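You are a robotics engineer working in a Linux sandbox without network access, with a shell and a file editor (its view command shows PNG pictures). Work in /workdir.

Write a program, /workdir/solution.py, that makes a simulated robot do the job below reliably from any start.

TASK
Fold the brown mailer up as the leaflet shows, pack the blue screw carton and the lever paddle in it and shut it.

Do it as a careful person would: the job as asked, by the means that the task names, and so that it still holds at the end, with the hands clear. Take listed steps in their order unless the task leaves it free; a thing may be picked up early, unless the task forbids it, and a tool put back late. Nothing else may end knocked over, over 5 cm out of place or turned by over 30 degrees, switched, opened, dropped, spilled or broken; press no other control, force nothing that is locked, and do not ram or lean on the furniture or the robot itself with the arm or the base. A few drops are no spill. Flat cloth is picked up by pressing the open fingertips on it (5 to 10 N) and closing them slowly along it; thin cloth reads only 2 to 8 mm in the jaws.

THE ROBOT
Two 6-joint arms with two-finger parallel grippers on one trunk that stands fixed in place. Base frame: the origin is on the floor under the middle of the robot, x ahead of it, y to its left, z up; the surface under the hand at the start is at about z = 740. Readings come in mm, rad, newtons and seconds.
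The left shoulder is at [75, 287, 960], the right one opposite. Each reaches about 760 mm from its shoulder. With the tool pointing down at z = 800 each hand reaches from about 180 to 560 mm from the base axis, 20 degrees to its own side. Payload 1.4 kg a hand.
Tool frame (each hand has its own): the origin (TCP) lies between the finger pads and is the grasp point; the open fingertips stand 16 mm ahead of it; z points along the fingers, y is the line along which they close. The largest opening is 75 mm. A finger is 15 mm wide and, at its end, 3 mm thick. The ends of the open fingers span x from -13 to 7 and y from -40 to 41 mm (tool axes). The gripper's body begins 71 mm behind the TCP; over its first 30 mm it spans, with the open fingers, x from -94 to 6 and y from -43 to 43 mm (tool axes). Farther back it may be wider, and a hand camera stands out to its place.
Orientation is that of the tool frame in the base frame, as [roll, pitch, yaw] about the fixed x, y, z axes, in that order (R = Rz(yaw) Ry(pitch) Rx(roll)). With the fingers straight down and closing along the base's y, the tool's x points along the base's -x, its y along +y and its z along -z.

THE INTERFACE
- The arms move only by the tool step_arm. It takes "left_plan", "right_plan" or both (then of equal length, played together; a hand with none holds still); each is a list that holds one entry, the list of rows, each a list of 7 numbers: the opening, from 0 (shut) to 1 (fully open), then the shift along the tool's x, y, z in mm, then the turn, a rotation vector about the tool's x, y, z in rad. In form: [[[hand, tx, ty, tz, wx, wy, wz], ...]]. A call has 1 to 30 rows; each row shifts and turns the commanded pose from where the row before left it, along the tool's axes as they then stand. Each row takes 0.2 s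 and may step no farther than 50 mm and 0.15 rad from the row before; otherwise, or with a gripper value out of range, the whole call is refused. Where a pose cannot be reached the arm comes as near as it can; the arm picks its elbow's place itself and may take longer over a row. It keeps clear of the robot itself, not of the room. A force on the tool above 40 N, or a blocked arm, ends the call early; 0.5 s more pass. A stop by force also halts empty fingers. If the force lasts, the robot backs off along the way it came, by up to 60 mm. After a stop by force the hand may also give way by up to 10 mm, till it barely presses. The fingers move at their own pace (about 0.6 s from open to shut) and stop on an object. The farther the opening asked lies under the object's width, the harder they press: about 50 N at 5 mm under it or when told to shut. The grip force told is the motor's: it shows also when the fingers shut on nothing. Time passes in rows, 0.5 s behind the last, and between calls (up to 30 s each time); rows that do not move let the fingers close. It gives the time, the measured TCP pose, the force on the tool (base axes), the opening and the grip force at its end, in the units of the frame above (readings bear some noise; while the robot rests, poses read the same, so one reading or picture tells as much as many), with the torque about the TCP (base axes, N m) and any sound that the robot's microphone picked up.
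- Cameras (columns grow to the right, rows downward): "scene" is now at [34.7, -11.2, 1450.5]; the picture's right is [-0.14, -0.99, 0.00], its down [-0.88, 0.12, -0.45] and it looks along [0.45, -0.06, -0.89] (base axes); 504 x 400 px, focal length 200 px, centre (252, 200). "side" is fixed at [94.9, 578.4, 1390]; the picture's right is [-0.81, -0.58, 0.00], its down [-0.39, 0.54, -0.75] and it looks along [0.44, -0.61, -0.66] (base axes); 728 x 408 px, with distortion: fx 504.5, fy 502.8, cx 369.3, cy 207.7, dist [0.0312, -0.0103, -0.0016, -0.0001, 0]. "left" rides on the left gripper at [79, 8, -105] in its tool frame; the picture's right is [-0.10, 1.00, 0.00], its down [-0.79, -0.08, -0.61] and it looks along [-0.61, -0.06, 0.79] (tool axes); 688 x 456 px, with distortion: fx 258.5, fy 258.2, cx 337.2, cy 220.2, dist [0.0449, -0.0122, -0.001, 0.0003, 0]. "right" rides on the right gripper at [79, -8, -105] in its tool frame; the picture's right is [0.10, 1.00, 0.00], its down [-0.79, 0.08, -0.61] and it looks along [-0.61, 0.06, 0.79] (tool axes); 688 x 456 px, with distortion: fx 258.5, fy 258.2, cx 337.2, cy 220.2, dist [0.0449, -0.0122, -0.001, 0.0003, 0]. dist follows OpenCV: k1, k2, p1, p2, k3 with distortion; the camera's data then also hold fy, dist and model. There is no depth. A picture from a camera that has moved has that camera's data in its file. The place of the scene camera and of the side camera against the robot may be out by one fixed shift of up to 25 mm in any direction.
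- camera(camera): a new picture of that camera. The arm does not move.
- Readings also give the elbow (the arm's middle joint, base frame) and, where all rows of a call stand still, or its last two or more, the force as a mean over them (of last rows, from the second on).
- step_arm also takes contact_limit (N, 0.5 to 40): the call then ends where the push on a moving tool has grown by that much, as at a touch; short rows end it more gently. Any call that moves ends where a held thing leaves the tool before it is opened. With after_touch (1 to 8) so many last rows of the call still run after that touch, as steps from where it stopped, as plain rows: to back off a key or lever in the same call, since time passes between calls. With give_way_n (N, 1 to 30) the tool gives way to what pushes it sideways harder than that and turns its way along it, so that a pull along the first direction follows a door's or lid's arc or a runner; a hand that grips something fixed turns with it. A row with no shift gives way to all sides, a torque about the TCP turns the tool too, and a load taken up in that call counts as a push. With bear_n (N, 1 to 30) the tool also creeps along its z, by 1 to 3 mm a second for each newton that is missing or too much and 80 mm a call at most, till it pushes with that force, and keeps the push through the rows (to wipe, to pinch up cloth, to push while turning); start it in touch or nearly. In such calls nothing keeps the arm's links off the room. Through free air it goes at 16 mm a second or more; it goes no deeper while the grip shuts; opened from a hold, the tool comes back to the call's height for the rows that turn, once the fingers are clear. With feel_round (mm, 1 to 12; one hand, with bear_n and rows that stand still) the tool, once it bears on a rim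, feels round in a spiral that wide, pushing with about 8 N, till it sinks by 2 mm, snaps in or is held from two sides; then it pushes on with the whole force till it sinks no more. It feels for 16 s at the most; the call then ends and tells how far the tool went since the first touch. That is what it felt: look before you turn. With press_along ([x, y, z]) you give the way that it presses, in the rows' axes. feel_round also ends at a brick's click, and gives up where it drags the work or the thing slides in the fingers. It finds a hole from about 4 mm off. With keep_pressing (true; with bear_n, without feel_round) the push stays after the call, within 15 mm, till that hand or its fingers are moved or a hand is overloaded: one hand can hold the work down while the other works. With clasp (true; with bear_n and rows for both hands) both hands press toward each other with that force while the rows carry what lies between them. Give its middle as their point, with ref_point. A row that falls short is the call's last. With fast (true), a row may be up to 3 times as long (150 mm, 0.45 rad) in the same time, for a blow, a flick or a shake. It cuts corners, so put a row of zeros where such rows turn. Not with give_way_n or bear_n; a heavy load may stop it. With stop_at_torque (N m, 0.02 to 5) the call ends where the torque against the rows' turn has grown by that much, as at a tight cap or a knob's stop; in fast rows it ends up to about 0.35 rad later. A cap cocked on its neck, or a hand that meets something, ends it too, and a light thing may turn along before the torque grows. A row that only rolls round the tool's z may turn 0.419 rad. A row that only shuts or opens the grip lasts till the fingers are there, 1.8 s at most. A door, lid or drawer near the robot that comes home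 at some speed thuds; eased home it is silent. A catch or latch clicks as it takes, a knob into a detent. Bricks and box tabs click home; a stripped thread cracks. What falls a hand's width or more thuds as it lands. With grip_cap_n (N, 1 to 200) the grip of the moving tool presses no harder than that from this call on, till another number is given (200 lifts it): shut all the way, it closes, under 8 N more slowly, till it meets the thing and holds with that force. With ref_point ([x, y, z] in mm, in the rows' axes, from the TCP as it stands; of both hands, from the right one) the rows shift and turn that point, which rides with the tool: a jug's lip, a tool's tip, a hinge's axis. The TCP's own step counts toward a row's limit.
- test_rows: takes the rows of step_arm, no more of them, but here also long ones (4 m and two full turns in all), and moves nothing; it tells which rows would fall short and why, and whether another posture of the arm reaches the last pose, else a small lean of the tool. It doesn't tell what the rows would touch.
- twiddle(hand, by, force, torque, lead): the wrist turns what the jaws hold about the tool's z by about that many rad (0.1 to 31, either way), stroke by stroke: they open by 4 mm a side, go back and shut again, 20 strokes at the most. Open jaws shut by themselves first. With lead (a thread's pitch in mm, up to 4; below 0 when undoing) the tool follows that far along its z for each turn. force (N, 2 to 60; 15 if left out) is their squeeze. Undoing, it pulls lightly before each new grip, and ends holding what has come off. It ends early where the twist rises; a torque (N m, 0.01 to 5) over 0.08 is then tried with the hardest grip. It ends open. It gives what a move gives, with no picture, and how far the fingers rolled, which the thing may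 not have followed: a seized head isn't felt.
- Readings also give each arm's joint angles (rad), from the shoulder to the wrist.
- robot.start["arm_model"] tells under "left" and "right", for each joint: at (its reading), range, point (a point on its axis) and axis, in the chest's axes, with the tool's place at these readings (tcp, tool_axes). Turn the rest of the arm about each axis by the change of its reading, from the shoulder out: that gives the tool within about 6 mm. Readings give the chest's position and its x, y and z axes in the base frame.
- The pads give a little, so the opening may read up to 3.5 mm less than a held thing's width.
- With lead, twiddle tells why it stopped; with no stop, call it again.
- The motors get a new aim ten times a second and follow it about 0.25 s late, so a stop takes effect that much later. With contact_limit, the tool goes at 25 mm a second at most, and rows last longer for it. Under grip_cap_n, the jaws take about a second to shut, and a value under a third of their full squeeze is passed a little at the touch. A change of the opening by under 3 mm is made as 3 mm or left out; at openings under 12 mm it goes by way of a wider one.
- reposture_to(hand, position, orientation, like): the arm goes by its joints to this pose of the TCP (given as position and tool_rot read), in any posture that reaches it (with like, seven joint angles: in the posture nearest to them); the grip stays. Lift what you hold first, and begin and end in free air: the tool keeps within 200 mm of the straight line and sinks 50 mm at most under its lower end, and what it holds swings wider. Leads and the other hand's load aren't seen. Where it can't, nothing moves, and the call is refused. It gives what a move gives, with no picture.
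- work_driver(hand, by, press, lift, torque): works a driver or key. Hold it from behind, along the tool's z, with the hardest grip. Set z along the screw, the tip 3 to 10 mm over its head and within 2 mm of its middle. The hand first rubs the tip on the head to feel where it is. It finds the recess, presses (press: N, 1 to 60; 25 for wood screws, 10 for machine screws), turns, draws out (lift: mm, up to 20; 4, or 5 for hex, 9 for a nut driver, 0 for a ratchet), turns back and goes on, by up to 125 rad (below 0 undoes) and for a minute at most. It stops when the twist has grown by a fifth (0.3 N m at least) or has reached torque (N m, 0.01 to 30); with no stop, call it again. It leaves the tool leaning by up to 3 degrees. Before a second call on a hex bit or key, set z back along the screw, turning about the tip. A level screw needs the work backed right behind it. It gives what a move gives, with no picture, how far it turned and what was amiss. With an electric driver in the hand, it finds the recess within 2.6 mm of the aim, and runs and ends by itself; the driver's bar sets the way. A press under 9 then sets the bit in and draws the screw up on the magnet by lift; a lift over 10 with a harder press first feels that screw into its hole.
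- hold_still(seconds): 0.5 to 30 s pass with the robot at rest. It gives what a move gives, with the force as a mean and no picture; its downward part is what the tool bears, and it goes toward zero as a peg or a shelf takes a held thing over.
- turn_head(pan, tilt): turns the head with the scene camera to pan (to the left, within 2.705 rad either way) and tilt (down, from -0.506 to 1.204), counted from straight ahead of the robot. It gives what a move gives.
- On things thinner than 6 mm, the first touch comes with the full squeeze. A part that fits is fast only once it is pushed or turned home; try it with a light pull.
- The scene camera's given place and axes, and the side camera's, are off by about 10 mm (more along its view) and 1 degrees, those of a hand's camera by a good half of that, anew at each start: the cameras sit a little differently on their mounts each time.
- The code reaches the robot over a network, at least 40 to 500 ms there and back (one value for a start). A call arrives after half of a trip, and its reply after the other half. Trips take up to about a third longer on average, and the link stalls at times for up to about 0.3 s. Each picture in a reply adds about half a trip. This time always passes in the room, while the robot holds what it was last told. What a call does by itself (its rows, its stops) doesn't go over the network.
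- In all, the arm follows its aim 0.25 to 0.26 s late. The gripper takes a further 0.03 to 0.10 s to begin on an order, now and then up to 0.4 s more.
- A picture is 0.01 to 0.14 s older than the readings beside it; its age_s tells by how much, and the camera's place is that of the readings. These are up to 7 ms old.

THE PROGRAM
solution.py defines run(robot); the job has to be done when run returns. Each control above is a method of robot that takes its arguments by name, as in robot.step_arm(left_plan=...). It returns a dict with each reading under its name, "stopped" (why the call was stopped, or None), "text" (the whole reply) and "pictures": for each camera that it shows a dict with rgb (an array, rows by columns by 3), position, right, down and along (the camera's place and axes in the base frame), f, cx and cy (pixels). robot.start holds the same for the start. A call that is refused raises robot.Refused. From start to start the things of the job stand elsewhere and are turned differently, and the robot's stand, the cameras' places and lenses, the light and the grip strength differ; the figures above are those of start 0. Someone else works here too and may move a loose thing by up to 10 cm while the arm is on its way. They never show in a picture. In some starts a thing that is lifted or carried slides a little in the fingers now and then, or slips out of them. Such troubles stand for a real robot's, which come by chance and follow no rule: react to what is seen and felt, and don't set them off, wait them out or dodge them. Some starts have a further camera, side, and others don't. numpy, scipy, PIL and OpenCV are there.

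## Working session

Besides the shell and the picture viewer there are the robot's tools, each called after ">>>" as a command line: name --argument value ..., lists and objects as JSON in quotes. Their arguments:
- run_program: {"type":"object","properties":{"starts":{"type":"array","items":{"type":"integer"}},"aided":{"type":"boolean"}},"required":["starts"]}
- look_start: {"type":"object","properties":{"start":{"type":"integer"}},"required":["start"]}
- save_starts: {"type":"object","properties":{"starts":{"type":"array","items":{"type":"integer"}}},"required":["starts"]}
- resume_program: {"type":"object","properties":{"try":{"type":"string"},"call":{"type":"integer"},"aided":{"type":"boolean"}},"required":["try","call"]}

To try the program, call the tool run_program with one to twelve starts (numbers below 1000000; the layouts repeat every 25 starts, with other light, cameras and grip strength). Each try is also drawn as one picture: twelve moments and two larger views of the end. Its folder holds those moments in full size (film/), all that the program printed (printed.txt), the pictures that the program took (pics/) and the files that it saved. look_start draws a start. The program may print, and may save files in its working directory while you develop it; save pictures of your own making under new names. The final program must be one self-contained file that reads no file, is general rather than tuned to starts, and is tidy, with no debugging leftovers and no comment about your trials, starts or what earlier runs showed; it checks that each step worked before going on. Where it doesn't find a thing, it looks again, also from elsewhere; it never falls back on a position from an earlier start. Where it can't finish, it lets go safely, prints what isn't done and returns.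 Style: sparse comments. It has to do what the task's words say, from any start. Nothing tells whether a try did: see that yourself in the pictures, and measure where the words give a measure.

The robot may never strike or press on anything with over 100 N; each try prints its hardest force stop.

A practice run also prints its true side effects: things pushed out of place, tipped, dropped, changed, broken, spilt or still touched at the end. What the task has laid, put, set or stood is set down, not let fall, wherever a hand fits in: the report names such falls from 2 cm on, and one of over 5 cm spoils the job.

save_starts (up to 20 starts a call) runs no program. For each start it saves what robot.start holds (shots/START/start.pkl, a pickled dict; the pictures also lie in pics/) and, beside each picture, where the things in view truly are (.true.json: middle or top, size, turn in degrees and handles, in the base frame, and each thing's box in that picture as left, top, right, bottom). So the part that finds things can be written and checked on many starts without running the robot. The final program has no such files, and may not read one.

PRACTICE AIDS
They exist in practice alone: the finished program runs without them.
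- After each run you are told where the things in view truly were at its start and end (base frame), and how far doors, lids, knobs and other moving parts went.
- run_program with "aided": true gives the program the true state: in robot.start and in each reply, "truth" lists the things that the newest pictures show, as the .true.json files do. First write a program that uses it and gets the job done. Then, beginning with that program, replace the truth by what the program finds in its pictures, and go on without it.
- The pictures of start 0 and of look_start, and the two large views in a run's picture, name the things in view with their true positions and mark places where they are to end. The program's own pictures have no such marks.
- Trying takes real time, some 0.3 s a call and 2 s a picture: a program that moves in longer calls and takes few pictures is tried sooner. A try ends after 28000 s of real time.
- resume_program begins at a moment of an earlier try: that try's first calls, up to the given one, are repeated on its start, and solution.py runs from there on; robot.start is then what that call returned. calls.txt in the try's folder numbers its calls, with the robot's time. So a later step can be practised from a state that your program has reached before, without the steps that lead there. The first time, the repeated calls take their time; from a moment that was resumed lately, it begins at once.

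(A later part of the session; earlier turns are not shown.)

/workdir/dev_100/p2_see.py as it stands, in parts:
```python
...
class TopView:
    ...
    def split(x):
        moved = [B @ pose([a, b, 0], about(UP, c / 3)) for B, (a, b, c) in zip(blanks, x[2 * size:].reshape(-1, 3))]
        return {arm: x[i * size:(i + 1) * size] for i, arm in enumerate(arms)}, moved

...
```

>>> run_program --starts '[50,51,52,53,54,56,58,60,62,72]'

```text
start 50: the program ran to its end; ended at 843 s after 483 calls; force stops 1, the hardest at 40 N; side effects: none; picture: runs/106_start50/film.png
truly, at the start (base frame, mm): brown mailer middle [409.0, -14.0, 741.0], turned -60.0 degrees; blue screw carton middle [405.0, 286.0, 750.0], turned 154.0 degrees; brown mailer inside top [412.0, -12.0, 743.0], turned -60.0 degrees; lever paddle middle [397.0, -335.0, 748.0], turned -112.0 degrees; brown mailer left wall top middle [329.0, 126.0, 741.0], turned to 0.0 degrees (shut 90.0, open 0.0); brown mailer left outer wall middle [346.0, 95.0, 741.0], turned to -0.0 degrees (shut 90.0, open 0.0); brown mailer left inner wall middle [311.0, 157.0, 741.0], turned to 0.0 degrees (shut 90.0, open 0.0); brown mailer front wall middle [332.0, -58.0, 741.0], turned to 0.0 degrees (shut 90.0, open 0.0); brown mailer left front ear middle [276.0, 42.0, 741.0], turned to -0.0 degrees (shut 90.0, open 0.0); brown mailer right front ear middle [390.0, -157.0, 741.0], turned to -0.0 degrees (shut 90.0, open 0.0); brown mailer left back ear middle [428.0, 129.0, 741.0], turned to 0.0 degrees (shut 90.0, open 0.0); brown mailer right outer wall middle [471.0, -124.0, 741.0], turned to -0.0 degrees (shut 90.0, open 0.0); brown mailer right wall top middle [489.0, -155.0, 741.0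], turned to 0.0 degrees (shut 90.0, open 0.0); brown mailer back wall middle [486.0, 30.0, 741.0], turned to -0.0 degrees (shut 90.0, open 0.0); brown mailer left lid wing middle [510.0, 165.0, 741.0], turned to 0.0 degrees (shut 90.0, open 0.0); brown mailer right inner wall middle [506.0, -185.0, 741.0], turned to 0.0 degrees (shut 90.0, open 0.0)
truly, at the end (base frame, mm): brown mailer middle [493.0, -12.0, 741.0], turned -83.0 degrees; blue screw carton middle [485.0, 20.0, 753.0], turned -177.0 degrees; brown mailer inside top [497.0, -11.0, 743.0], turned -83.0 degrees; brown mailer right wall top middle [504.0, -101.0, 807.0], turned to 89.2 degrees (shut 90.0, open 0.0)
truly, parts that move: brown mailer left wall top turns from 90 (shut) to 0 (open) degrees: 0 at the start, -0.4 to 98.4 on the way, 86.3 at the end; brown mailer left outer wall turns from 90 (shut) to 0 (open) degrees: -0 at the start, -0.1 to 90.6 on the way, 89.6 at the end; brown mailer left inner wall turns from 90 (shut) to 0 (open) degrees: 0 at the start, 0 to 108.6 on the way, 93.1 at the end; brown mailer front wall turns from 90 (shut) to 0 (open) degrees: 0 at the start, 0 to 157.8 on the way, 89.3 at the end; brown mailer left front ear turns from 90 (shut) to 0 (open) degrees: -0 at the start, -67.2 to 152.1 on the way, 89.5 at the end; brown mailer right front ear turns from 90 (shut) to 0 (open) degrees: -0 at the start, -61.4 to 150.5 on the way, 89.5 at the end; brown mailer left back ear turns from 90 (shut) to 0 (open) degrees: 0 at the start, -37.2 to 172 on the way, 89.5 at the end; brown mailer right outer wall turns from 90 (shut) to 0 (open) degrees: -0 at the start, -0.1 to 90.4 on the way, 89.6 at the end
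The mailer is folded, packed and shut.

start 51: the program ran to its end; ended at 1124 s after 632 calls; force stops 1, the hardest at 40 N; side effects: none; picture: runs/106_start51/film.png
truly, at the start (base frame, mm): brown mailer middle [423.0, -30.0, 741.0], turned -71.0 degrees; blue screw carton middle [521.0, 347.0, 750.0], turned 57.0 degrees; brown mailer inside top [427.0, -29.0, 743.0], turned -71.0 degrees; lever paddle middle [348.0, -388.0, 748.0], turned -156.0 degrees; brown mailer right front ear middle [379.0, -168.0, 741.0], turned to -0.0 degrees (shut 90.0, open 0.0); brown mailer front wall middle [340.0, -60.0, 741.0], turned to 0.0 degrees (shut 90.0, open 0.0); brown mailer right outer wall middle [465.0, -149.0, 741.0], turned to -0.0 degrees (shut 90.0, open 0.0); brown mailer right wall top middle [477.0, -183.0, 741.0], turned to 0.0 degrees (shut 90.0, open 0.0); brown mailer right inner wall middle [489.0, -216.0, 741.0], turned to 0.0 degrees (shut 90.0, open 0.0); brown mailer left front ear middle [303.0, 49.0, 741.0], turned to -0.0 degrees (shut 90.0, open 0.0); brown mailer right back ear middle [544.0, -110.0, 741.0], turned to 0.0 degrees (shut 90.0, open 0.0); brown mailer left outer wall middle [382.0, 89.0, 741.0], turned to -0.0 degrees (shut 90.0, open 0.0); brown mailer back wall middle [508.0, -1.0, 741.0], turned to -0.0 degrees (shut 90.0, open 0.0); brown mailer left wall top middle [370.0, 122.0, 741.0], turned to 0.0 degrees (shut 90.0, open 0.0); brown mailer left inner wall middle [358.0, 156.0, 741.0], turned to 0.0 degrees (shut 90.0, open 0.0); brown mailer left back ear middle [468.0, 107.0, 741.0], turned to 0.0 degrees (shut 90.0, open 0.0)
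truly, at the end (base frame, mm): brown mailer middle [448.0, -8.0, 741.0], turned -84.0 degrees; blue screw carton middle [446.0, 26.0, 753.0], turned 7.0 degrees; brown mailer inside top [452.0, -8.0, 743.0], turned -84.0 degrees; lever paddle middle [460.0, -43.0, 751.0], turned -175.0 degrees; brown mailer left wall top middle [439.0, 82.0, 807.0], turned to 85.3 degrees (shut 90.0, open 0.0); brown mailer right front ear middle [425.0, -101.0, 773.0], turned to 89.5 degrees (shut 90.0, open 0.0); brown mailer right wall top middle [457.0, -98.0, 807.0], turned to 89.1 degrees (shut 90.0, open 0.0); brown mailer left front ear middle [407.0, 78.0, 773.0], turned to 89.5 degrees (shut 90.0, open 0.0); brown mailer left outer wall middle [438.0, 85.0, 774.0], turned to 89.6 degrees (shut 90.0, open 0.0)
truly, parts that move: brown mailer right front ear turns from 90 (shut) to 0 (open) degrees: -0 at the start, -63.5 to 154.3 on the way, 89.5 at the end; brown mailer front wall turns from 90 (shut) to 0 (open) degrees: 0 at the start, 0 to 158.7 on the way, 89.3 at the end; brown mailer right outer wall turns from 90 (shut) to 0 (open) degrees: -0 at the start, -0.1 to 90.4 on the way, 89.6 at the end; brown mailer right wall top turns from 90 (shut) to 0 (open) degrees: 0 at the start, 0 to 92.5 on the way, 89.1 at the end; brown mailer right inner wall turns from 90 (shut) to 0 (open) degrees: 0 at the start, 0 to 115.9 on the way, 90.2 at the end; brown mailer left front ear turns from 90 (shut) to 0 (open) degrees: -0 at the start, -70.1 to 156.8 on the way, 89.5 at the end; brown mailer right back ear turns from 90 (shut) to 0 (open) degrees: 0 at the start, -34.7 to 167.7 on the way, 89.5 at the end; brown mailer left outer wall turns from 90 (shut) to 0 (open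) degrees: -0 at the start, -0.3 to 90.7 on the way, 89.6 at the end
The mailer is folded, packed and shut.

start 52: the program ran to its end; ended at 908 s after 472 calls; force stops 2, the hardest at 40 N; side effects: none; picture: runs/106_start52/film.png
truly, at the start (base frame, mm): brown mailer middle [396.0, -123.0, 741.0], turned -104.0 degrees; blue screw carton middle [472.0, 226.0, 750.0], turned 32.0 degrees; brown mailer inside top [400.0, -124.0, 743.0], turned -104.0 degrees; lever paddle middle [532.0, -405.0, 748.0], turned -69.0 degrees; brown mailer left front ear middle [339.0, 10.0, 741.0], turned to -0.0 degrees (shut 90.0, open 0.0); brown mailer left wall top middle [436.0, 34.0, 741.0], turned to 0.0 degrees (shut 90.0, open 0.0); brown mailer left inner wall middle [444.0, 68.0, 741.0], turned to 0.0 degrees (shut 90.0, open 0.0); brown mailer left outer wall middle [427.0, -1.0, 741.0], turned to -0.0 degrees (shut 90.0, open 0.0); brown mailer front wall middle [310.0, -101.0, 741.0], turned to 0.0 degrees (shut 90.0, open 0.0); brown mailer left back ear middle [509.0, -33.0, 741.0], turned to 0.0 degrees (shut 90.0, open 0.0); brown mailer back wall middle [482.0, -145.0, 741.0], turned to -0.0 degrees (shut 90.0, open 0.0); brown mailer right inner wall middle [348.0, -314.0, 741.0], turned to 0.0 degrees (shut 90.0, open 0.0); brown mailer right front ear middle [283.0, -213.0, 741.0], turned to -0.0 degrees (shut 90.0, open 0.0); brown mailer left lid wing middle [593.0, -63.0, 741.0], turned to 0.0 degrees (shut 90.0, open 0.0); brown mailer right wall top middle [356.0, -280.0, 741.0], turned to 0.0 degrees (shut 90.0, open 0.0); brown mailer right outer wall middle [365.0, -245.0, 741.0], turned to -0.0 degrees (shut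 90.0, open 0.0)
truly, at the end (base frame, mm): brown mailer middle [475.0, -9.0, 741.0], turned -87.0 degrees; blue screw carton middle [463.0, 29.0, 753.0], turned 0.0 degrees; brown mailer inside top [479.0, -9.0, 743.0], turned -87.0 degrees; lever paddle middle [478.0, -46.0, 751.0], turned 5.0 degrees; brown mailer right front ear middle [448.0, -101.0, 773.0], turned to 89.5 degrees (shut 90.0, open 0.0); brown mailer right wall top middle [480.0, -99.0, 807.0], turned to 85.0 degrees (shut 90.0, open 0.0); brown mailer left wall top middle [469.0, 81.0, 807.0], turned to 89.8 degrees (shut 90.0, open 0.0); brown mailer left front ear middle [438.0, 79.0, 773.0], turned to 89.5 degrees (shut 90.0, open 0.0); brown mailer right outer wall middle [480.0, -102.0, 774.0], turned to 89.6 degrees (shut 90.0, open 0.0)
truly, parts that move: brown mailer left front ear turns from 90 (shut) to 0 (open) degrees: -0 at the start, -61 to 156.5 on the way, 89.5 at the end; brown mailer left wall top turns from 90 (shut) to 0 (open) degrees: 0 at the start, 0 to 98.7 on the way, 89.8 at the end; brown mailer left inner wall turns from 90 (shut) to 0 (open) degrees: 0 at the start, 0 to 110.5 on the way, 89.6 at the end; brown mailer left outer wall turns from 90 (shut) to 0 (open) degrees: -0 at the start, -0.1 to 90.6 on the way, 89.6 at the end; brown mailer front wall turns from 90 (shut) to 0 (open) degrees: 0 at the start, 0 to 158 on the way, 89.3 at the end; brown mailer left back ear turns from 90 (shut) to 0 (open) degrees: 0 at the start, -30 to 172 on the way, 89.5 at the end; brown mailer back wall turns from 90 (shut) to 0 (open) degrees: -0 at the start, -0 to 147.6 on the way, 90.9 at the end; brown mailer right inner wall turns from 90 (shut) to 0 (open)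 degrees: 0 at the start, 0 to 108.6 on the way, 94.3 at the end
The mailer is folded, packed and shut.

start 53: the program ran to its end; ended at 955 s after 517 calls; force stops 1, the hardest at 40 N; side effects: none; picture: runs/106_start53/film.png
truly, at the start (base frame, mm): brown mailer middle [449.0, -89.0, 741.0], turned -79.0 degrees; blue screw carton middle [570.0, 259.0, 750.0], turned 81.0 degrees; brown mailer inside top [453.0, -88.0, 743.0], turned -79.0 degrees; lever paddle middle [362.0, -327.0, 748.0], turned 29.0 degrees; brown mailer right front ear middle [384.0, -218.0, 741.0], turned to -0.0 degrees (shut 90.0, open 0.0); brown mailer front wall middle [361.0, -105.0, 741.0], turned to 0.0 degrees (shut 90.0, open 0.0); brown mailer right outer wall middle [472.0, -213.0, 741.0], turned to -0.0 degrees (shut 90.0, open 0.0); brown mailer right wall top middle [478.0, -248.0, 741.0], turned to 0.0 degrees (shut 90.0, open 0.0); brown mailer right inner wall middle [485.0, -283.0, 741.0], turned to 0.0 degrees (shut 90.0, open 0.0); brown mailer right back ear middle [556.0, -186.0, 741.0], turned to 0.0 degrees (shut 90.0, open 0.0); brown mailer left front ear middle [341.0, 8.0, 741.0], turned to -0.0 degrees (shut 90.0, open 0.0); brown mailer back wall middle [536.0, -73.0, 741.0], turned to -0.0 degrees (shut 90.0, open 0.0); brown mailer left outer wall middle [425.0, 35.0, 741.0], turned to -0.0 degrees (shut 90.0, open 0.0); brown mailer left wall top middle [419.0, 70.0, 741.0], turned to 0.0 degrees (shut 90.0, open 0.0); brown mailer right lid wing middle [642.0, -161.0, 741.0], turned to 0.0 degrees (shut 90.0, open 0.0); brown mailer left back ear middle [514.0, 40.0, 741.0], turned to 0.0 degrees (shut 90.0, open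 0.0)
truly, at the end (base frame, mm): brown mailer middle [489.0, -17.0, 741.0], turned -85.0 degrees; blue screw carton middle [482.0, 18.0, 753.0], turned 2.0 degrees; brown mailer inside top [493.0, -17.0, 743.0], turned -85.0 degrees; lever paddle middle [496.0, -51.0, 751.0], turned -2.0 degrees; brown mailer right front ear middle [465.0, -109.0, 773.0], turned to 89.5 degrees (shut 90.0, open 0.0); brown mailer right wall top middle [497.0, -107.0, 807.0], turned to 89.3 degrees (shut 90.0, open 0.0)
truly, parts that move: brown mailer right front ear turns from 90 (shut) to 0 (open) degrees: -0 at the start, -61.8 to 156.9 on the way, 89.5 at the end; brown mailer front wall turns from 90 (shut) to 0 (open) degrees: 0 at the start, 0 to 158.2 on the way, 89.3 at the end; brown mailer right outer wall turns from 90 (shut) to 0 (open) degrees: -0 at the start, -0.1 to 90.4 on the way, 89.6 at the end; brown mailer right wall top turns from 90 (shut) to 0 (open) degrees: 0 at the start, 0 to 90.7 on the way, 89.3 at the end; brown mailer right inner wall turns from 90 (shut) to 0 (open) degrees: 0 at the start, 0 to 109.5 on the way, 90.1 at the end; brown mailer right back ear turns from 90 (shut) to 0 (open) degrees: 0 at the start, -29.5 to 165.3 on the way, 89.5 at the end; brown mailer left front ear turns from 90 (shut) to 0 (open) degrees: -0 at the start, -68.8 to 151.2 on the way, 89.5 at the end; brown mailer back wall turns from 90 (shut) to 0 (open) degrees: -0 at the start, -0 to 147.5 on the way, 90.9 at the end
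The mailer is folded, packed and shut.

start 54: the program ran to its end; ended at 1066 s after 484 calls; force stops 0; side effects: none; picture: runs/106_start54/film.png
truly, at the start (base frame, mm): brown mailer middle [449.0, -25.0, 741.0], turned -133.0 degrees; blue screw carton middle [421.0, 287.0, 750.0], turned -122.0 degrees; brown mailer inside top [452.0, -28.0, 743.0], turned -133.0 degrees; lever paddle middle [425.0, -332.0, 748.0], turned -180.0 degrees; brown mailer front wall middle [384.0, 36.0, 741.0], turned to 0.0 degrees (shut 90.0, open 0.0); brown mailer right wall top middle [338.0, -143.0, 741.0], turned to 0.0 degrees (shut 90.0, open 0.0); brown mailer right inner wall middle [314.0, -169.0, 741.0], turned to 0.0 degrees (shut 90.0, open 0.0); brown mailer right outer wall middle [363.0, -117.0, 741.0], turned to -0.0 degrees (shut 90.0, open 0.0); brown mailer right front ear middle [306.0, -49.0, 741.0], turned to -0.0 degrees (shut 90.0, open 0.0); brown mailer left front ear middle [464.0, 119.0, 741.0], turned to -0.0 degrees (shut 90.0, open 0.0); brown mailer right back ear middle [434.0, -169.0, 741.0], turned to 0.0 degrees (shut 90.0, open 0.0); brown mailer left outer wall middle [535.0, 67.0, 741.0], turned to -0.0 degrees (shut 90.0, open 0.0); brown mailer back wall middle [514.0, -86.0, 741.0], turned to -0.0 degrees (shut 90.0, open 0.0); brown mailer right lid wing middle [505.0, -223.0, 741.0], turned to 0.0 degrees (shut 90.0, open 0.0); brown mailer left wall top middle [560.0, 93.0, 741.0], turned to 0.0 degrees (shut 90.0, open 0.0); brown mailer left inner wall middle [584.0, 119.0, 741.0], turned to 0.0 degrees (shut 90.0, open 0.0)
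truly, at the end (base frame, mm): brown mailer middle [477.0, -8.0, 741.0], turned -83.0 degrees; blue screw carton middle [476.0, 30.0, 753.0], turned -175.0 degrees; brown mailer inside top [481.0, -7.0, 743.0], turned -83.0 degrees; lever paddle middle [484.0, -42.0, 751.0], turned -174.0 degrees; brown mailer right front ear middle [456.0, -101.0, 773.0], turned to 89.5 degrees (shut 90.0, open 0.0); brown mailer right wall top middle [488.0, -97.0, 807.0], turned to 81.1 degrees (shut 90.0, open 0.0); brown mailer left wall top middle [467.0, 82.0, 807.0], turned to 89.7 degrees (shut 90.0, open 0.0); brown mailer right outer wall middle [488.0, -101.0, 774.0], turned to 89.6 degrees (shut 90.0, open 0.0)
truly, parts that move: brown mailer front wall turns from 90 (shut) to 0 (open) degrees: 0 at the start, 0 to 157.8 on the way, 89.3 at the end; brown mailer right wall top turns from 90 (shut) to 0 (open) degrees: 0 at the start, -0.1 to 82.6 on the way, 81.1 at the end; brown mailer right inner wall turns from 90 (shut) to 0 (open) degrees: 0 at the start, 0 to 113.8 on the way, 98.2 at the end; brown mailer right outer wall turns from 90 (shut) to 0 (open) degrees: -0 at the start, -0.1 to 90.4 on the way, 89.6 at the end; brown mailer right front ear turns from 90 (shut) to 0 (open) degrees: -0 at the start, -67.6 to 154.9 on the way, 89.5 at the end; brown mailer left front ear turns from 90 (shut) to 0 (open) degrees: -0 at the start, -61 to 152.2 on the way, 89.5 at the end; brown mailer right back ear turns from 90 (shut) to 0 (open) degrees: 0 at the start, -28.8 to 167.6 on the way, 89.5 at the end; brown mailer left outer wall turns from 90 (shut) to 0 (open) degrees: -0 at the start, -0.1 to 90.7 on the way, 89.6 at the end
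The mailer is folded, packed and shut.

start 56: the program ran to its end; ended at 933 s after 477 calls; force stops 1, the hardest at 40 N; side effects: none; picture: runs/106_start56/film.png
truly, at the start (base frame, mm): brown mailer middle [440.0, 163.0, 741.0], turned 141.0 degrees; blue screw carton middle [615.0, 385.0, 750.0], turned 148.0 degrees; brown mailer inside top [437.0, 160.0, 743.0], turned 141.0 degrees; lever paddle middle [486.0, -238.0, 748.0], turned 71.0 degrees; brown mailer right inner wall middle [287.0, 288.0, 741.0], turned to -0.0 degrees (shut 90.0, open 0.0); brown mailer right wall top middle [315.0, 266.0, 741.0], turned to -0.0 degrees (shut 90.0, open 0.0); brown mailer right front ear middle [406.0, 304.0, 741.0], turned to -0.0 degrees (shut 90.0, open 0.0); brown mailer right outer wall middle [342.0, 243.0, 741.0], turned to -0.0 degrees (shut 90.0, open 0.0); brown mailer right back ear middle [295.0, 168.0, 741.0], turned to -0.0 degrees (shut 90.0, open 0.0)
truly, at the end (base frame, mm): brown mailer middle [481.0, -14.0, 741.0], turned -85.0 degrees; blue screw carton middle [476.0, 17.0, 753.0], turned -173.0 degrees; brown mailer inside top [485.0, -13.0, 743.0], turned -85.0 degrees; lever paddle middle [491.0, -51.0, 751.0], turned -1.0 degrees; brown mailer right front ear middle [457.0, -106.0, 773.0], turned to 89.5 degrees (shut 90.0, open 0.0); brown mailer right wall top middle [489.0, -103.0, 806.0], turned to 90.5 degrees (shut 90.0, open 0.0)
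truly, parts that move: brown mailer right inner wall turns from 90 (shut) to 0 (open) degrees: -0 at the start, -0 to 106.5 on the way, 88.9 at the end; brown mailer right wall top turns from 90 (shut) to 0 (open) degrees: -0 at the start, -0 to 92.4 on the way, 90.5 at the end; brown mailer right front ear turns from 90 (shut) to 0 (open) degrees: -0 at the start, -68.1 to 152.9 on the way, 89.5 at the end; brown mailer right outer wall turns from 90 (shut) to 0 (open) degrees: -0 at the start, -0.3 to 90.4 on the way, 89.6 at the end; brown mailer right back ear turns from 90 (shut) to 0 (open) degrees: -0 at the start, -47.6 to 172 on the way, 89.5 at the end; brown mailer front wall turns from 90 (shut) to 0 (open) degrees: 0 at the start, 0 to 158 on the way, 89.3 at the end; brown mailer right lid wing turns from 90 (shut) to 0 (open) degrees: -0 at the start, -0 to 172 on the way, 103.1 at the end; brown mailer back wall turns from 90 (shut) to 0 (open) degrees: -0 at the start, -0 to 152 on the way, 90.9 at the end
The mailer is folded, packed and shut.

start 58: the program ran to its end; ended at 918 s after 490 calls; force stops 0; side effects: none; picture: runs/106_start58/film.png
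truly, at the start (base frame, mm): brown mailer middle [426.0, -13.0, 741.0], turned -79.0 degrees; blue screw carton middle [332.0, 430.0, 750.0], turned -137.0 degrees; brown mailer inside top [430.0, -12.0, 743.0], turned -79.0 degrees; lever paddle middle [528.0, -310.0, 748.0], turned -148.0 degrees; brown mailer right inner wall middle [463.0, -207.0, 741.0], turned to 0.0 degrees (shut 90.0, open 0.0); brown mailer right front ear middle [361.0, -143.0, 741.0], turned to -0.0 degrees (shut 90.0, open 0.0); brown mailer right wall top middle [456.0, -172.0, 741.0], turned to 0.0 degrees (shut 90.0, open 0.0); brown mailer left inner wall middle [388.0, 180.0, 741.0], turned to 0.0 degrees (shut 90.0, open 0.0); brown mailer right outer wall middle [450.0, -137.0, 741.0], turned to -0.0 degrees (shut 90.0, open 0.0)
truly, at the end (base frame, mm): brown mailer middle [488.0, -15.0, 741.0], turned -88.0 degrees; blue screw carton middle [480.0, 22.0, 753.0], turned -175.0 degrees; brown mailer inside top [492.0, -15.0, 743.0], turned -88.0 degrees; brown mailer right wall top middle [492.0, -105.0, 807.0], turned to 82.7 degrees (shut 90.0, open 0.0); brown mailer right outer wall middle [492.0, -109.0, 774.0], turned to 89.6 degrees (shut 90.0, open 0.0)
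truly, parts that move: brown mailer right inner wall turns from 90 (shut) to 0 (open) degrees: 0 at the start, 0 to 110.7 on the way, 96.6 at the end; brown mailer right front ear turns from 90 (shut) to 0 (open) degrees: -0 at the start, -62.9 to 153.1 on the way, 89.5 at the end; brown mailer right wall top turns from 90 (shut) to 0 (open) degrees: 0 at the start, -0.2 to 84 on the way, 82.7 at the end; brown mailer left inner wall turns from 90 (shut) to 0 (open) degrees: 0 at the start, 0 to 111 on the way, 91 at the end; brown mailer right outer wall turns from 90 (shut) to 0 (open) degrees: -0 at the start, -0.1 to 90.4 on the way, 89.6 at the end; brown mailer left wall top turns from 90 (shut) to 0 (open) degrees: 0 at the start, -0.3 to 98.9 on the way, 88.3 at the end; brown mailer left outer wall turns from 90 (shut) to 0 (open) degrees: -0 at the start, -0.2 to 90.5 on the way, 89.6 at the end; brown mailer left front ear turns from 90 (shut) to 0 (open) degrees: -0 at the start, -68.9 to 150.4 on the way, 89.5 at the end
The mailer is folded, packed and shut.

start 60: the program ran to its end; ended at 939 s after 451 calls; force stops 1, the hardest at 42 N; side effects: none; picture: runs/106_start60/film.png
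truly, at the start (base frame, mm): brown mailer middle [544.0, -71.0, 741.0], turned 136.0 degrees; blue screw carton middle [516.0, 201.0, 750.0], turned 173.0 degrees; brown mailer inside top [541.0, -74.0, 743.0], turned 136.0 degrees; lever paddle middle [454.0, -538.0, 748.0], turned -157.0 degrees; brown mailer tuck flap middle [363.0, -258.0, 741.0], turned to -0.0 degrees (shut 90.0, open 0.0); brown mailer right inner wall middle [402.0, 66.0, 741.0], turned to 0.0 degrees (shut 90.0, open 0.0); brown mailer left lid wing middle [497.0, -272.0, 741.0], turned to 0.0 degrees (shut 90.0, open 0.0); brown mailer right wall top middle [428.0, 42.0, 741.0], turned to 0.0 degrees (shut 90.0, open 0.0)
truly, at the end (base frame, mm): brown mailer middle [393.0, 1.0, 741.0], turned -90.0 degrees; blue screw carton middle [397.0, 33.0, 753.0], turned -179.0 degrees; brown mailer inside top [397.0, 1.0, 743.0], turned -90.0 degrees; lever paddle middle [456.0, -635.0, 748.0], turned -152.0 degrees; brown mailer left lid wing middle [470.0, 107.0, 858.0], turned to 0.3 degrees (shut 90.0, open 0.0); brown mailer left wall top middle [392.0, 91.0, 807.0], turned to 89.6 degrees (shut 90.0, open 0.0); brown mailer right lid wing middle [472.0, -105.0, 858.0], turned to -0.4 degrees (shut 90.0, open 0.0); brown mailer right wall top middle [393.0, -90.0, 807.0], turned to 89.5 degrees (shut 90.0, open 0.0); brown mailer left front ear middle [360.0, 91.0, 773.0], turned to 89.5 degrees (shut 90.0, open 0.0); brown mailer right front ear middle [361.0, -90.0, 773.0], turned to 89.5 degrees (shut 90.0, open 0.0); brown mailer left outer wall middle [392.0, 94.0, 774.0], turned to 89.6 degrees (shut 90.0, open 0.0); brown mailer right outer wall middle [393.0, -93.0, 774.0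], turned to 89.6 degrees (shut 90.0, open 0.0); brown mailer left inner wall middle [392.0, 87.0, 775.0], turned to 89.8 degrees (shut 90.0, open 0.0); brown mailer right inner wall middle [393.0, -86.0, 775.0], turned to 89.8 degrees (shut 90.0, open 0.0); brown mailer left back ear middle [424.0, 91.0, 773.0], turned to 89.5 degrees (shut 90.0, open 0.0); brown mailer right back ear middle [425.0, -89.0, 773.0], turned to 89.5 degrees (shut 90.0, open 0.0)
truly, parts that move: brown mailer tuck flap turns from 90 (shut) to 0 (open) degrees: -0 at the start, -0 to 61.7 on the way, 21 at the end; brown mailer right inner wall turns from 90 (shut) to 0 (open) degrees: 0 at the start, 0 to 109.9 on the way, 89.8 at the end; brown mailer left lid wing turns from 90 (shut) to 0 (open) degrees: 0 at the start, 0 to 0.3 on the way, 0.3 at the end; brown mailer right wall top turns from 90 (shut) to 0 (open) degrees: 0 at the start, 0 to 90.9 on the way, 89.5 at the end; brown mailer lid turns from 90 (shut) to 0 (open) degrees: -0 at the start, -42.2 to 1 on the way, -20.3 at the end; brown mailer right lid wing turns from 90 (shut) to 0 (open) degrees: 0 at the start, -0.4 to 0.2 on the way, -0.4 at the end; brown mailer left back ear turns from 90 (shut) to 0 (open) degrees: 0 at the start, -31.1 to 172 on the way, 89.5 at the end; brown mailer back wall turns from 90 (shut) to 0 (open) degrees: -0 at the start, -0 to 147.8 on the way, 88.9 at the end
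Stopped: could not pack the lever paddle. Not done: pack the lever paddle; fold the wings and the tuck flap; shut the lid

start 62: the program ran to its end; ended at 1141 s after 514 calls; force stops 0; side effects: none; picture: runs/106_start62/film.png
truly, at the start (base frame, mm): brown mailer middle [435.0, 82.0, 741.0], turned -103.0 degrees; blue screw carton middle [395.0, 345.0, 750.0], turned -47.0 degrees; brown mailer inside top [439.0, 81.0, 743.0], turned -103.0 degrees; lever paddle middle [666.0, -159.0, 748.0], turned -92.0 degrees; brown mailer left front ear middle [376.0, 214.0, 741.0], turned to -0.0 degrees (shut 90.0, open 0.0); brown mailer front wall middle [348.0, 102.0, 741.0], turned to 0.0 degrees (shut 90.0, open 0.0); brown mailer left outer wall middle [464.0, 204.0, 741.0], turned to -0.0 degrees (shut 90.0, open 0.0); brown mailer left wall top middle [472.0, 239.0, 741.0], turned to 0.0 degrees (shut 90.0, open 0.0); brown mailer left inner wall middle [480.0, 274.0, 741.0], turned to 0.0 degrees (shut 90.0, open 0.0); brown mailer left back ear middle [547.0, 174.0, 741.0], turned to 0.0 degrees (shut 90.0, open 0.0); brown mailer right front ear middle [323.0, -10.0, 741.0], turned to -0.0 degrees (shut 90.0, open 0.0); brown mailer back wall middle [522.0, 61.0, 741.0], turned to -0.0 degrees (shut 90.0, open 0.0); brown mailer right outer wall middle [406.0, -41.0, 741.0], turned to -0.0 degrees (shut 90.0, open 0.0); brown mailer right wall top middle [398.0, -76.0, 741.0], turned to 0.0 degrees (shut 90.0, open 0.0); brown mailer left lid wing middle [631.0, 144.0, 741.0], turned to 0.0 degrees (shut 90.0, open 0.0); brown mailer right back ear middle [494.0, -50.0, 741.0], turned to 0.0 degrees (shut 90.0, open 0.0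)
truly, at the end (base frame, mm): brown mailer middle [482.0, -25.0, 741.0], turned -90.0 degrees; blue screw carton middle [476.0, 15.0, 753.0], turned 0.0 degrees; lever paddle middle [490.0, -59.0, 751.0], turned -179.0 degrees; brown mailer right wall top middle [483.0, -115.0, 807.0], turned to 88.9 degrees (shut 90.0, open 0.0); brown mailer right front ear middle [451.0, -116.0, 773.0], turned to 89.5 degrees (shut 90.0, open 0.0); brown mailer right outer wall middle [483.0, -119.0, 774.0], turned to 89.6 degrees (shut 90.0, open 0.0); brown mailer right inner wall middle [483.0, -112.0, 775.0], turned to 90.5 degrees (shut 90.0, open 0.0); brown mailer right lid wing middle [484.0, -102.0, 781.0], turned to 103.1 degrees (shut 90.0, open 0.0)
truly, parts that move: brown mailer left front ear turns from 90 (shut) to 0 (open) degrees: -0 at the start, -59.8 to 153.3 on the way, 89.5 at the end; brown mailer front wall turns from 90 (shut) to 0 (open) degrees: 0 at the start, 0 to 157.2 on the way, 89.3 at the end; brown mailer left outer wall turns from 90 (shut) to 0 (open) degrees: -0 at the start, -0.4 to 90.7 on the way, 89.6 at the end; brown mailer left wall top turns from 90 (shut) to 0 (open) degrees: 0 at the start, -0.2 to 83.7 on the way, 83.5 at the end; brown mailer left inner wall turns from 90 (shut) to 0 (open) degrees: 0 at the start, 0 to 108.3 on the way, 95.8 at the end; brown mailer left back ear turns from 90 (shut) to 0 (open) degrees: 0 at the start, -31.2 to 172 on the way, 89.5 at the end; brown mailer right front ear turns from 90 (shut) to 0 (open) degrees: -0 at the start, -65.4 to 158.2 on the way, 89.5 at the end; brown mailer back wall turns from 90 (shut) to 0 (open) degrees: -0 at the start, -0 to 147.9 on the way, 90.9 at the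 end
The mailer is folded, packed and shut.

start 72: the program ran to its end; ended at 919 s after 513 calls; force stops 0; side effects: none; picture: runs/106_start72/film.png
truly, at the start (base frame, mm): brown mailer middle [512.0, -150.0, 741.0], turned 151.0 degrees; blue screw carton middle [454.0, 175.0, 750.0], turned -38.0 degrees; brown mailer inside top [510.0, -153.0, 743.0], turned 151.0 degrees; lever paddle middle [456.0, -500.0, 748.0], turned 20.0 degrees; brown mailer right lid wing middle [333.0, -251.0, 741.0], turned to 0.0 degrees (shut 90.0, open 0.0); brown mailer right back ear middle [369.0, -170.0, 741.0], turned to 0.0 degrees (shut 90.0, open 0.0); brown mailer lid middle [425.0, -304.0, 741.0], turned to -0.0 degrees (shut 90.0, open 0.0); brown mailer back wall middle [468.0, -227.0, 741.0], turned to -0.0 degrees (shut 90.0, open 0.0); brown mailer tuck flap middle [384.0, -376.0, 741.0], turned to -0.0 degrees (shut 90.0, open 0.0); brown mailer right outer wall middle [402.0, -88.0, 741.0], turned to -0.0 degrees (shut 90.0, open 0.0); brown mailer right wall top middle [371.0, -70.0, 741.0], turned to 0.0 degrees (shut 90.0, open 0.0); brown mailer right inner wall middle [340.0, -53.0, 741.0], turned to 0.0 degrees (shut 90.0, open 0.0); brown mailer left lid wing middle [517.0, -356.0, 741.0], turned to 0.0 degrees (shut 90.0, open 0.0); brown mailer right front ear middle [455.0, -17.0, 741.0], turned to -0.0 degrees (shut 90.0, open 0.0); brown mailer left back ear middle [569.0, -283.0, 741.0], turned to 0.0 degrees (shut 90.0, open 0.0); brown mailer front wall middle [556.0, -73.0, 741.0], turned to 0.0 degrees (shut 90.0, open 0.0)
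truly, at the end (base frame, mm): brown mailer middle [467.0, -4.0, 741.0], turned -83.0 degrees; blue screw carton middle [460.0, 32.0, 753.0], turned 6.0 degrees; brown mailer inside top [471.0, -3.0, 743.0], turned -83.0 degrees; lever paddle middle [474.0, -43.0, 751.0], turned 3.0 degrees; brown mailer right front ear middle [447.0, -97.0, 773.0], turned to 89.5 degrees (shut 90.0, open 0.0); brown mailer right wall top middle [478.0, -94.0, 807.0], turned to 88.5 degrees (shut 90.0, open 0.0); brown mailer left wall top middle [457.0, 86.0, 807.0], turned to 83.7 degrees (shut 90.0, open 0.0); brown mailer left front ear middle [425.0, 82.0, 773.0], turned to 89.5 degrees (shut 90.0, open 0.0)
truly, parts that move: brown mailer right lid wing turns from 90 (shut) to 0 (open) degrees: 0 at the start, -0.3 to 172 on the way, 103.1 at the end; brown mailer right back ear turns from 90 (shut) to 0 (open) degrees: 0 at the start, -31.2 to 165.7 on the way, 89.5 at the end; brown mailer lid turns from 90 (shut) to 0 (open) degrees: -0 at the start, -42.3 to 91.5 on the way, 91.5 at the end; brown mailer back wall turns from 90 (shut) to 0 (open) degrees: -0 at the start, -0 to 147.9 on the way, 90.9 at the end; brown mailer tuck flap turns from 90 (shut) to 0 (open) degrees: -0 at the start, -0 to 128.7 on the way, 88.1 at the end; brown mailer right outer wall turns from 90 (shut) to 0 (open) degrees: -0 at the start, -0.5 to 90.4 on the way, 89.6 at the end; brown mailer right wall top turns from 90 (shut) to 0 (open) degrees: 0 at the start, -0.1 to 90.5 on the way, 88.5 at the end; brown mailer right inner wall turns from 90 (shut) to 0 (open) degrees: 0 at the start, -0.1 to 109 on the way, 90.9 at the end
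The mailer is folded, packed and shut.
```

```bash
cd /workdir && cp solution.py solution_106.py && cp -r dev dev_106 && ls runs/106_start51 runs/106_start51/film && ls runs/106_start51/pics | tail -8 && python -c "
from PIL import Image; print(Image.open('runs/106_start51/film.png').size, Image.open('runs/106_start51/film/00_0s.png').size)"
```

```text
runs/106_start51:
calls.txt
film
film.png
pics
printed.txt
solution.py

runs/106_start51/film:
00_0s.png
01_168s.png
02_441s.png
03_693s.png
04_781s.png
05_875s.png
06_951s.png
07_985s.png
08_1036s.png
09_1053s.png
10_1067s.png
11_1124s.png
645_scene.json
645_scene.png
647_scene.json
647_scene.png
665_scene.json
665_scene.png
666_right.json
666_right.png
(1280, 1000) (640, 400)
```

View /workdir/runs/106_start51/film.png

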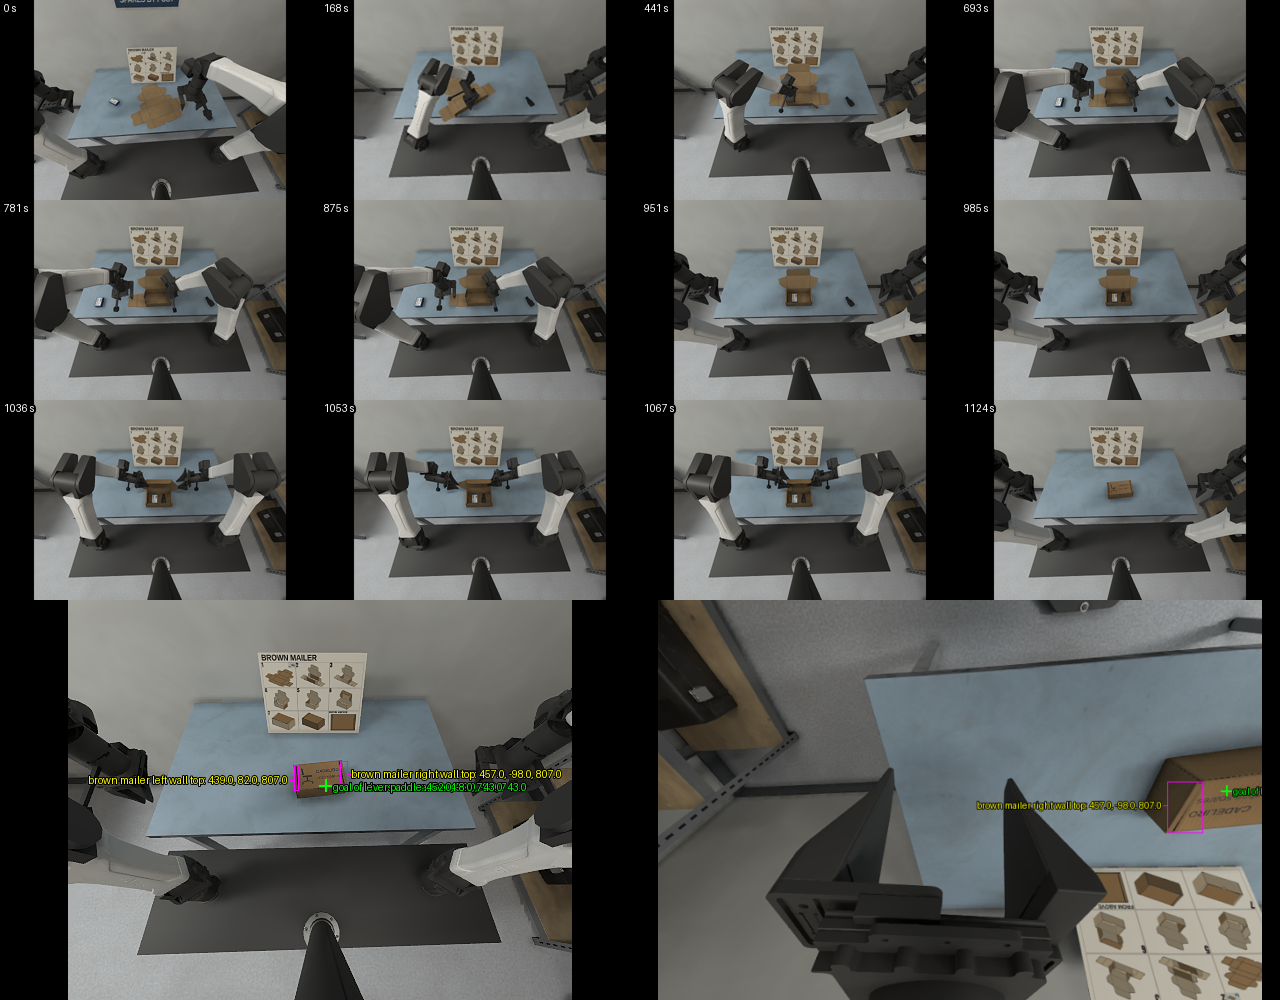

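```bash
cd /workdir && cat > ends.py <<'E'
"""ends.py RUN : the last close-up of each try of a run"""
import sys,glob,cv2,numpy as np
ims=[]
for d in sorted(glob.glob(f'/workdir/runs/{sys.argv[1]}_*')):
    f=sorted(glob.glob(d+'/pics/*_right.png'))[-1]; im=cv2.imread(f)[10:250,170:510]
    im=(255*(im/255.)**0.7).astype(np.uint8); cv2.putText(im,d.split('start')[-1],(5,22),0,0.8,(0,255,255),2); ims.append(im)
ims+=[ims[0]*0]*(-len(ims)%4)
cv2.imwrite('/workdir/v/ends.jpg',np.vstack([np.hstack(ims[i:i+4]) for i in range(0,len(ims),4)]))
E
python ends.py 106; sed -n '/^def table_edges/,/^def fingertip/p' dev/p2_see.py; sed -n '/^class TopView/,/^def search_blank/p' dev/p2_see.py
```

```text
def table_edges(picture):
    """How far ahead the table begins, and how far it reaches to the left (1) and right (-1)."""
    view = TopView(picture, TABLE, (140, 600), (-700, 700), 3)
    bare = view.spread((view.tone < -0.55) & (view.light > 60), cv2.MORPH_OPEN, 9)
    share, across = bare.mean(1), view.points[0, bare.sum(0) > 15, 1]
    return view.points[np.argmax(share > 0.4 * share.max()), 0, 0], {1: across.max(), -1: -across.min()}


def blue_and_white(view):
    grey = ~((view.tone < -0.56) | (view.tone > -0.25))
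    floor = view.spread(view.spread(grey, cv2.MORPH_OPEN, 28), cv2.MORPH_DILATE, 3) > 0
    label = grey & ~floor & (view.light > 60) & (view.spread(view.tone < -0.84, cv2.MORPH_DILATE, 75) > 0)
    return view.spread((view.tone < -0.76) | label, cv2.MORPH_CLOSE, 4)


def dark(view):
    return (view.light < 0.65 * view.spread(view.light, cv2.MORPH_CLOSE, 30)) & (view.tone > -0.85) & (view.tone < -0.15)


# hold: where along it the jaws take it; squeeze: their force; slot: its place across the box.
Item = namedtuple("Item", "name width height outline looks hold squeeze slot")
CARTON = Item("screw carton", 46, 21, np.array(mirrored([(37.5, -23), (37.5, 23)])), blue_and_white, 0, 12, -30)
PADDLE = Item("lever paddle", 37, 17, np.array(mirrored([(7, -42), (8, -17), (18, 4), (18, 35), (12, 42)]))[:, ::-1], dark, 12, 20, 35)


def search_item(picture, item, x, y):
    """Where the item lies within these bounds, or None."""
    view = TopView(picture, TABLE + item.height / 2, x, y, 3 if x[1] - x[0] > 300 else 1.5)
    ray = view.points.mean((0, 1)) - picture.place[:3, 3]
    score, place = view.search(item.looks(view), [item.outline], 9, ray[:2] / ray[2] * item.height * 0.4)
    note('search', item.name, round(score * 100), place[:2, 3], yaw_of(place))
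    return place if score > 0.55 else None


def fingertip_pixels(pictures):
class TopView:
    """A picture laid out on a level plane; what it does not show, or what the gripper may hide, is nan."""

    def __init__(self, picture, z, x, y, size):
        self.size = size
        X, Y = np.meshgrid(np.arange(*x, size), np.arange(*y, size), indexing="ij")
        self.points = np.stack([X, Y, np.full(X.shape, z)], -1)
        uv = picture.project(self.points)
        if picture.arm:
            uv[uv[..., 1] > picture.project(TIP, picture.arm.mount)[1] + 10] = -1
        self.light, _, self.tone = (picture.sample(c, uv) for c in picture.channels())

    def spread(self, image, operation, mm):
        return cv2.morphologyEx(np.nan_to_num(image).astype(np.float32), operation, np.ones((2 * int(mm / self.size) + 1,) * 2, np.uint8))

    def search(self, inside, shapes, border, smear=(0, 0)):
        """The best place and turn for a flat shape on the map inside, with a score up to 1."""
        half = int((max(np.linalg.norm(shape[:, :2], axis=1).max() for shape in shapes) + border + np.hypot(*smear)) / self.size) + 1
        likeness = np.pad(np.where(np.isnan(self.tone), 0, 2.0 * inside - 1), half).astype(np.float32)
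        best = (-np.inf, None)
        for yaw in range(0, 360, 4):
            mask = np.zeros((2 * half + 1,) * 2, np.uint8)
            for shape in shapes:
                for t in (-1, 0, 1):
                    corners = (shape[:, :2] @ about(UP, yaw)[:2, :2].T + t * np.array(smear)) / self.size + half
                    cv2.fillPoly(mask, [np.round(corners[:, ::-1] * 16).astype(np.int32)], 1, shift=4)
            ring = self.spread(mask, cv2.MORPH_DILATE, border) - mask
            match = cv2.matchTemplate(likeness, (0.6 * mask / mask.sum() - 0.4 * ring / ring.sum()).astype(np.float32), cv2.TM_CCORR)
            i, j = np.unravel_index(match.argmax(), match.shape)
            if match[i, j] > best[0]:
                best = (match[i, j], flat(*self.points[i, j, :2], yaw))
        return best


def search_blank(picture):
```

View /workdir/v/ends.jpg

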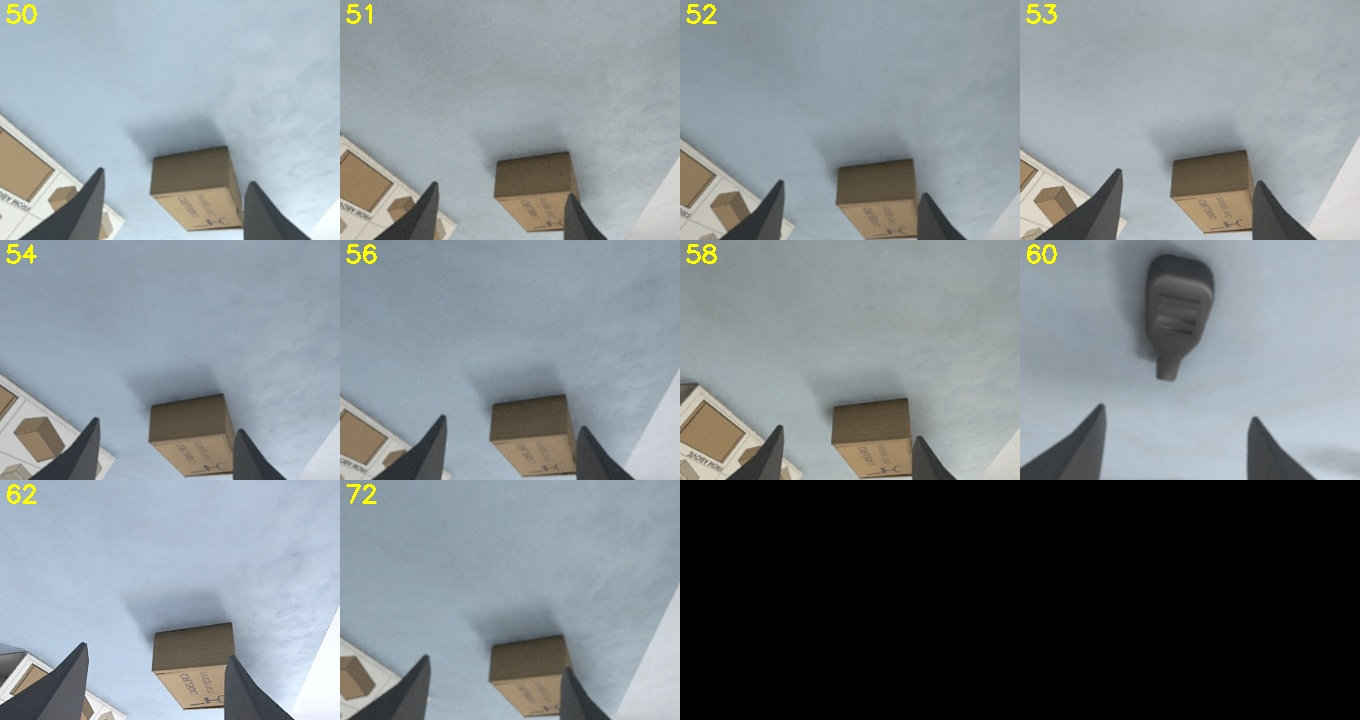

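```bash
cd /workdir; ls; ls runs | tail -20; ls runs/106_start60; cat runs/106_start60/printed.txt | tail -30
```

```text
b.py
build.py
built.py
chk.sh
dev
dev_076
dev_078
dev_085
dev_094
dev_098
dev_100
dev_106
dry.py
ends.py
exp_latch.py
full.py
geo.py
l.sh
l2.sh
last.sh
mres.py
pics
res.sh
runs
shots
side.sh
solution.py
solution_106.py
start0
summ.py
v
103_start18
104_start19
105_start28
105_start30
105_start35
105_start44
105_start46
105_start47
105_start48
105_start49
106_start50
106_start51
106_start52
106_start53
106_start54
106_start56
106_start58
106_start60
106_start62
106_start72
calls.txt
film
film.png
pics
printed.txt
solution.py
Stopped: could not pack the lever paddle. Not done: pack the lever paddle; fold the wings and the tuck flap; shut the lid
```

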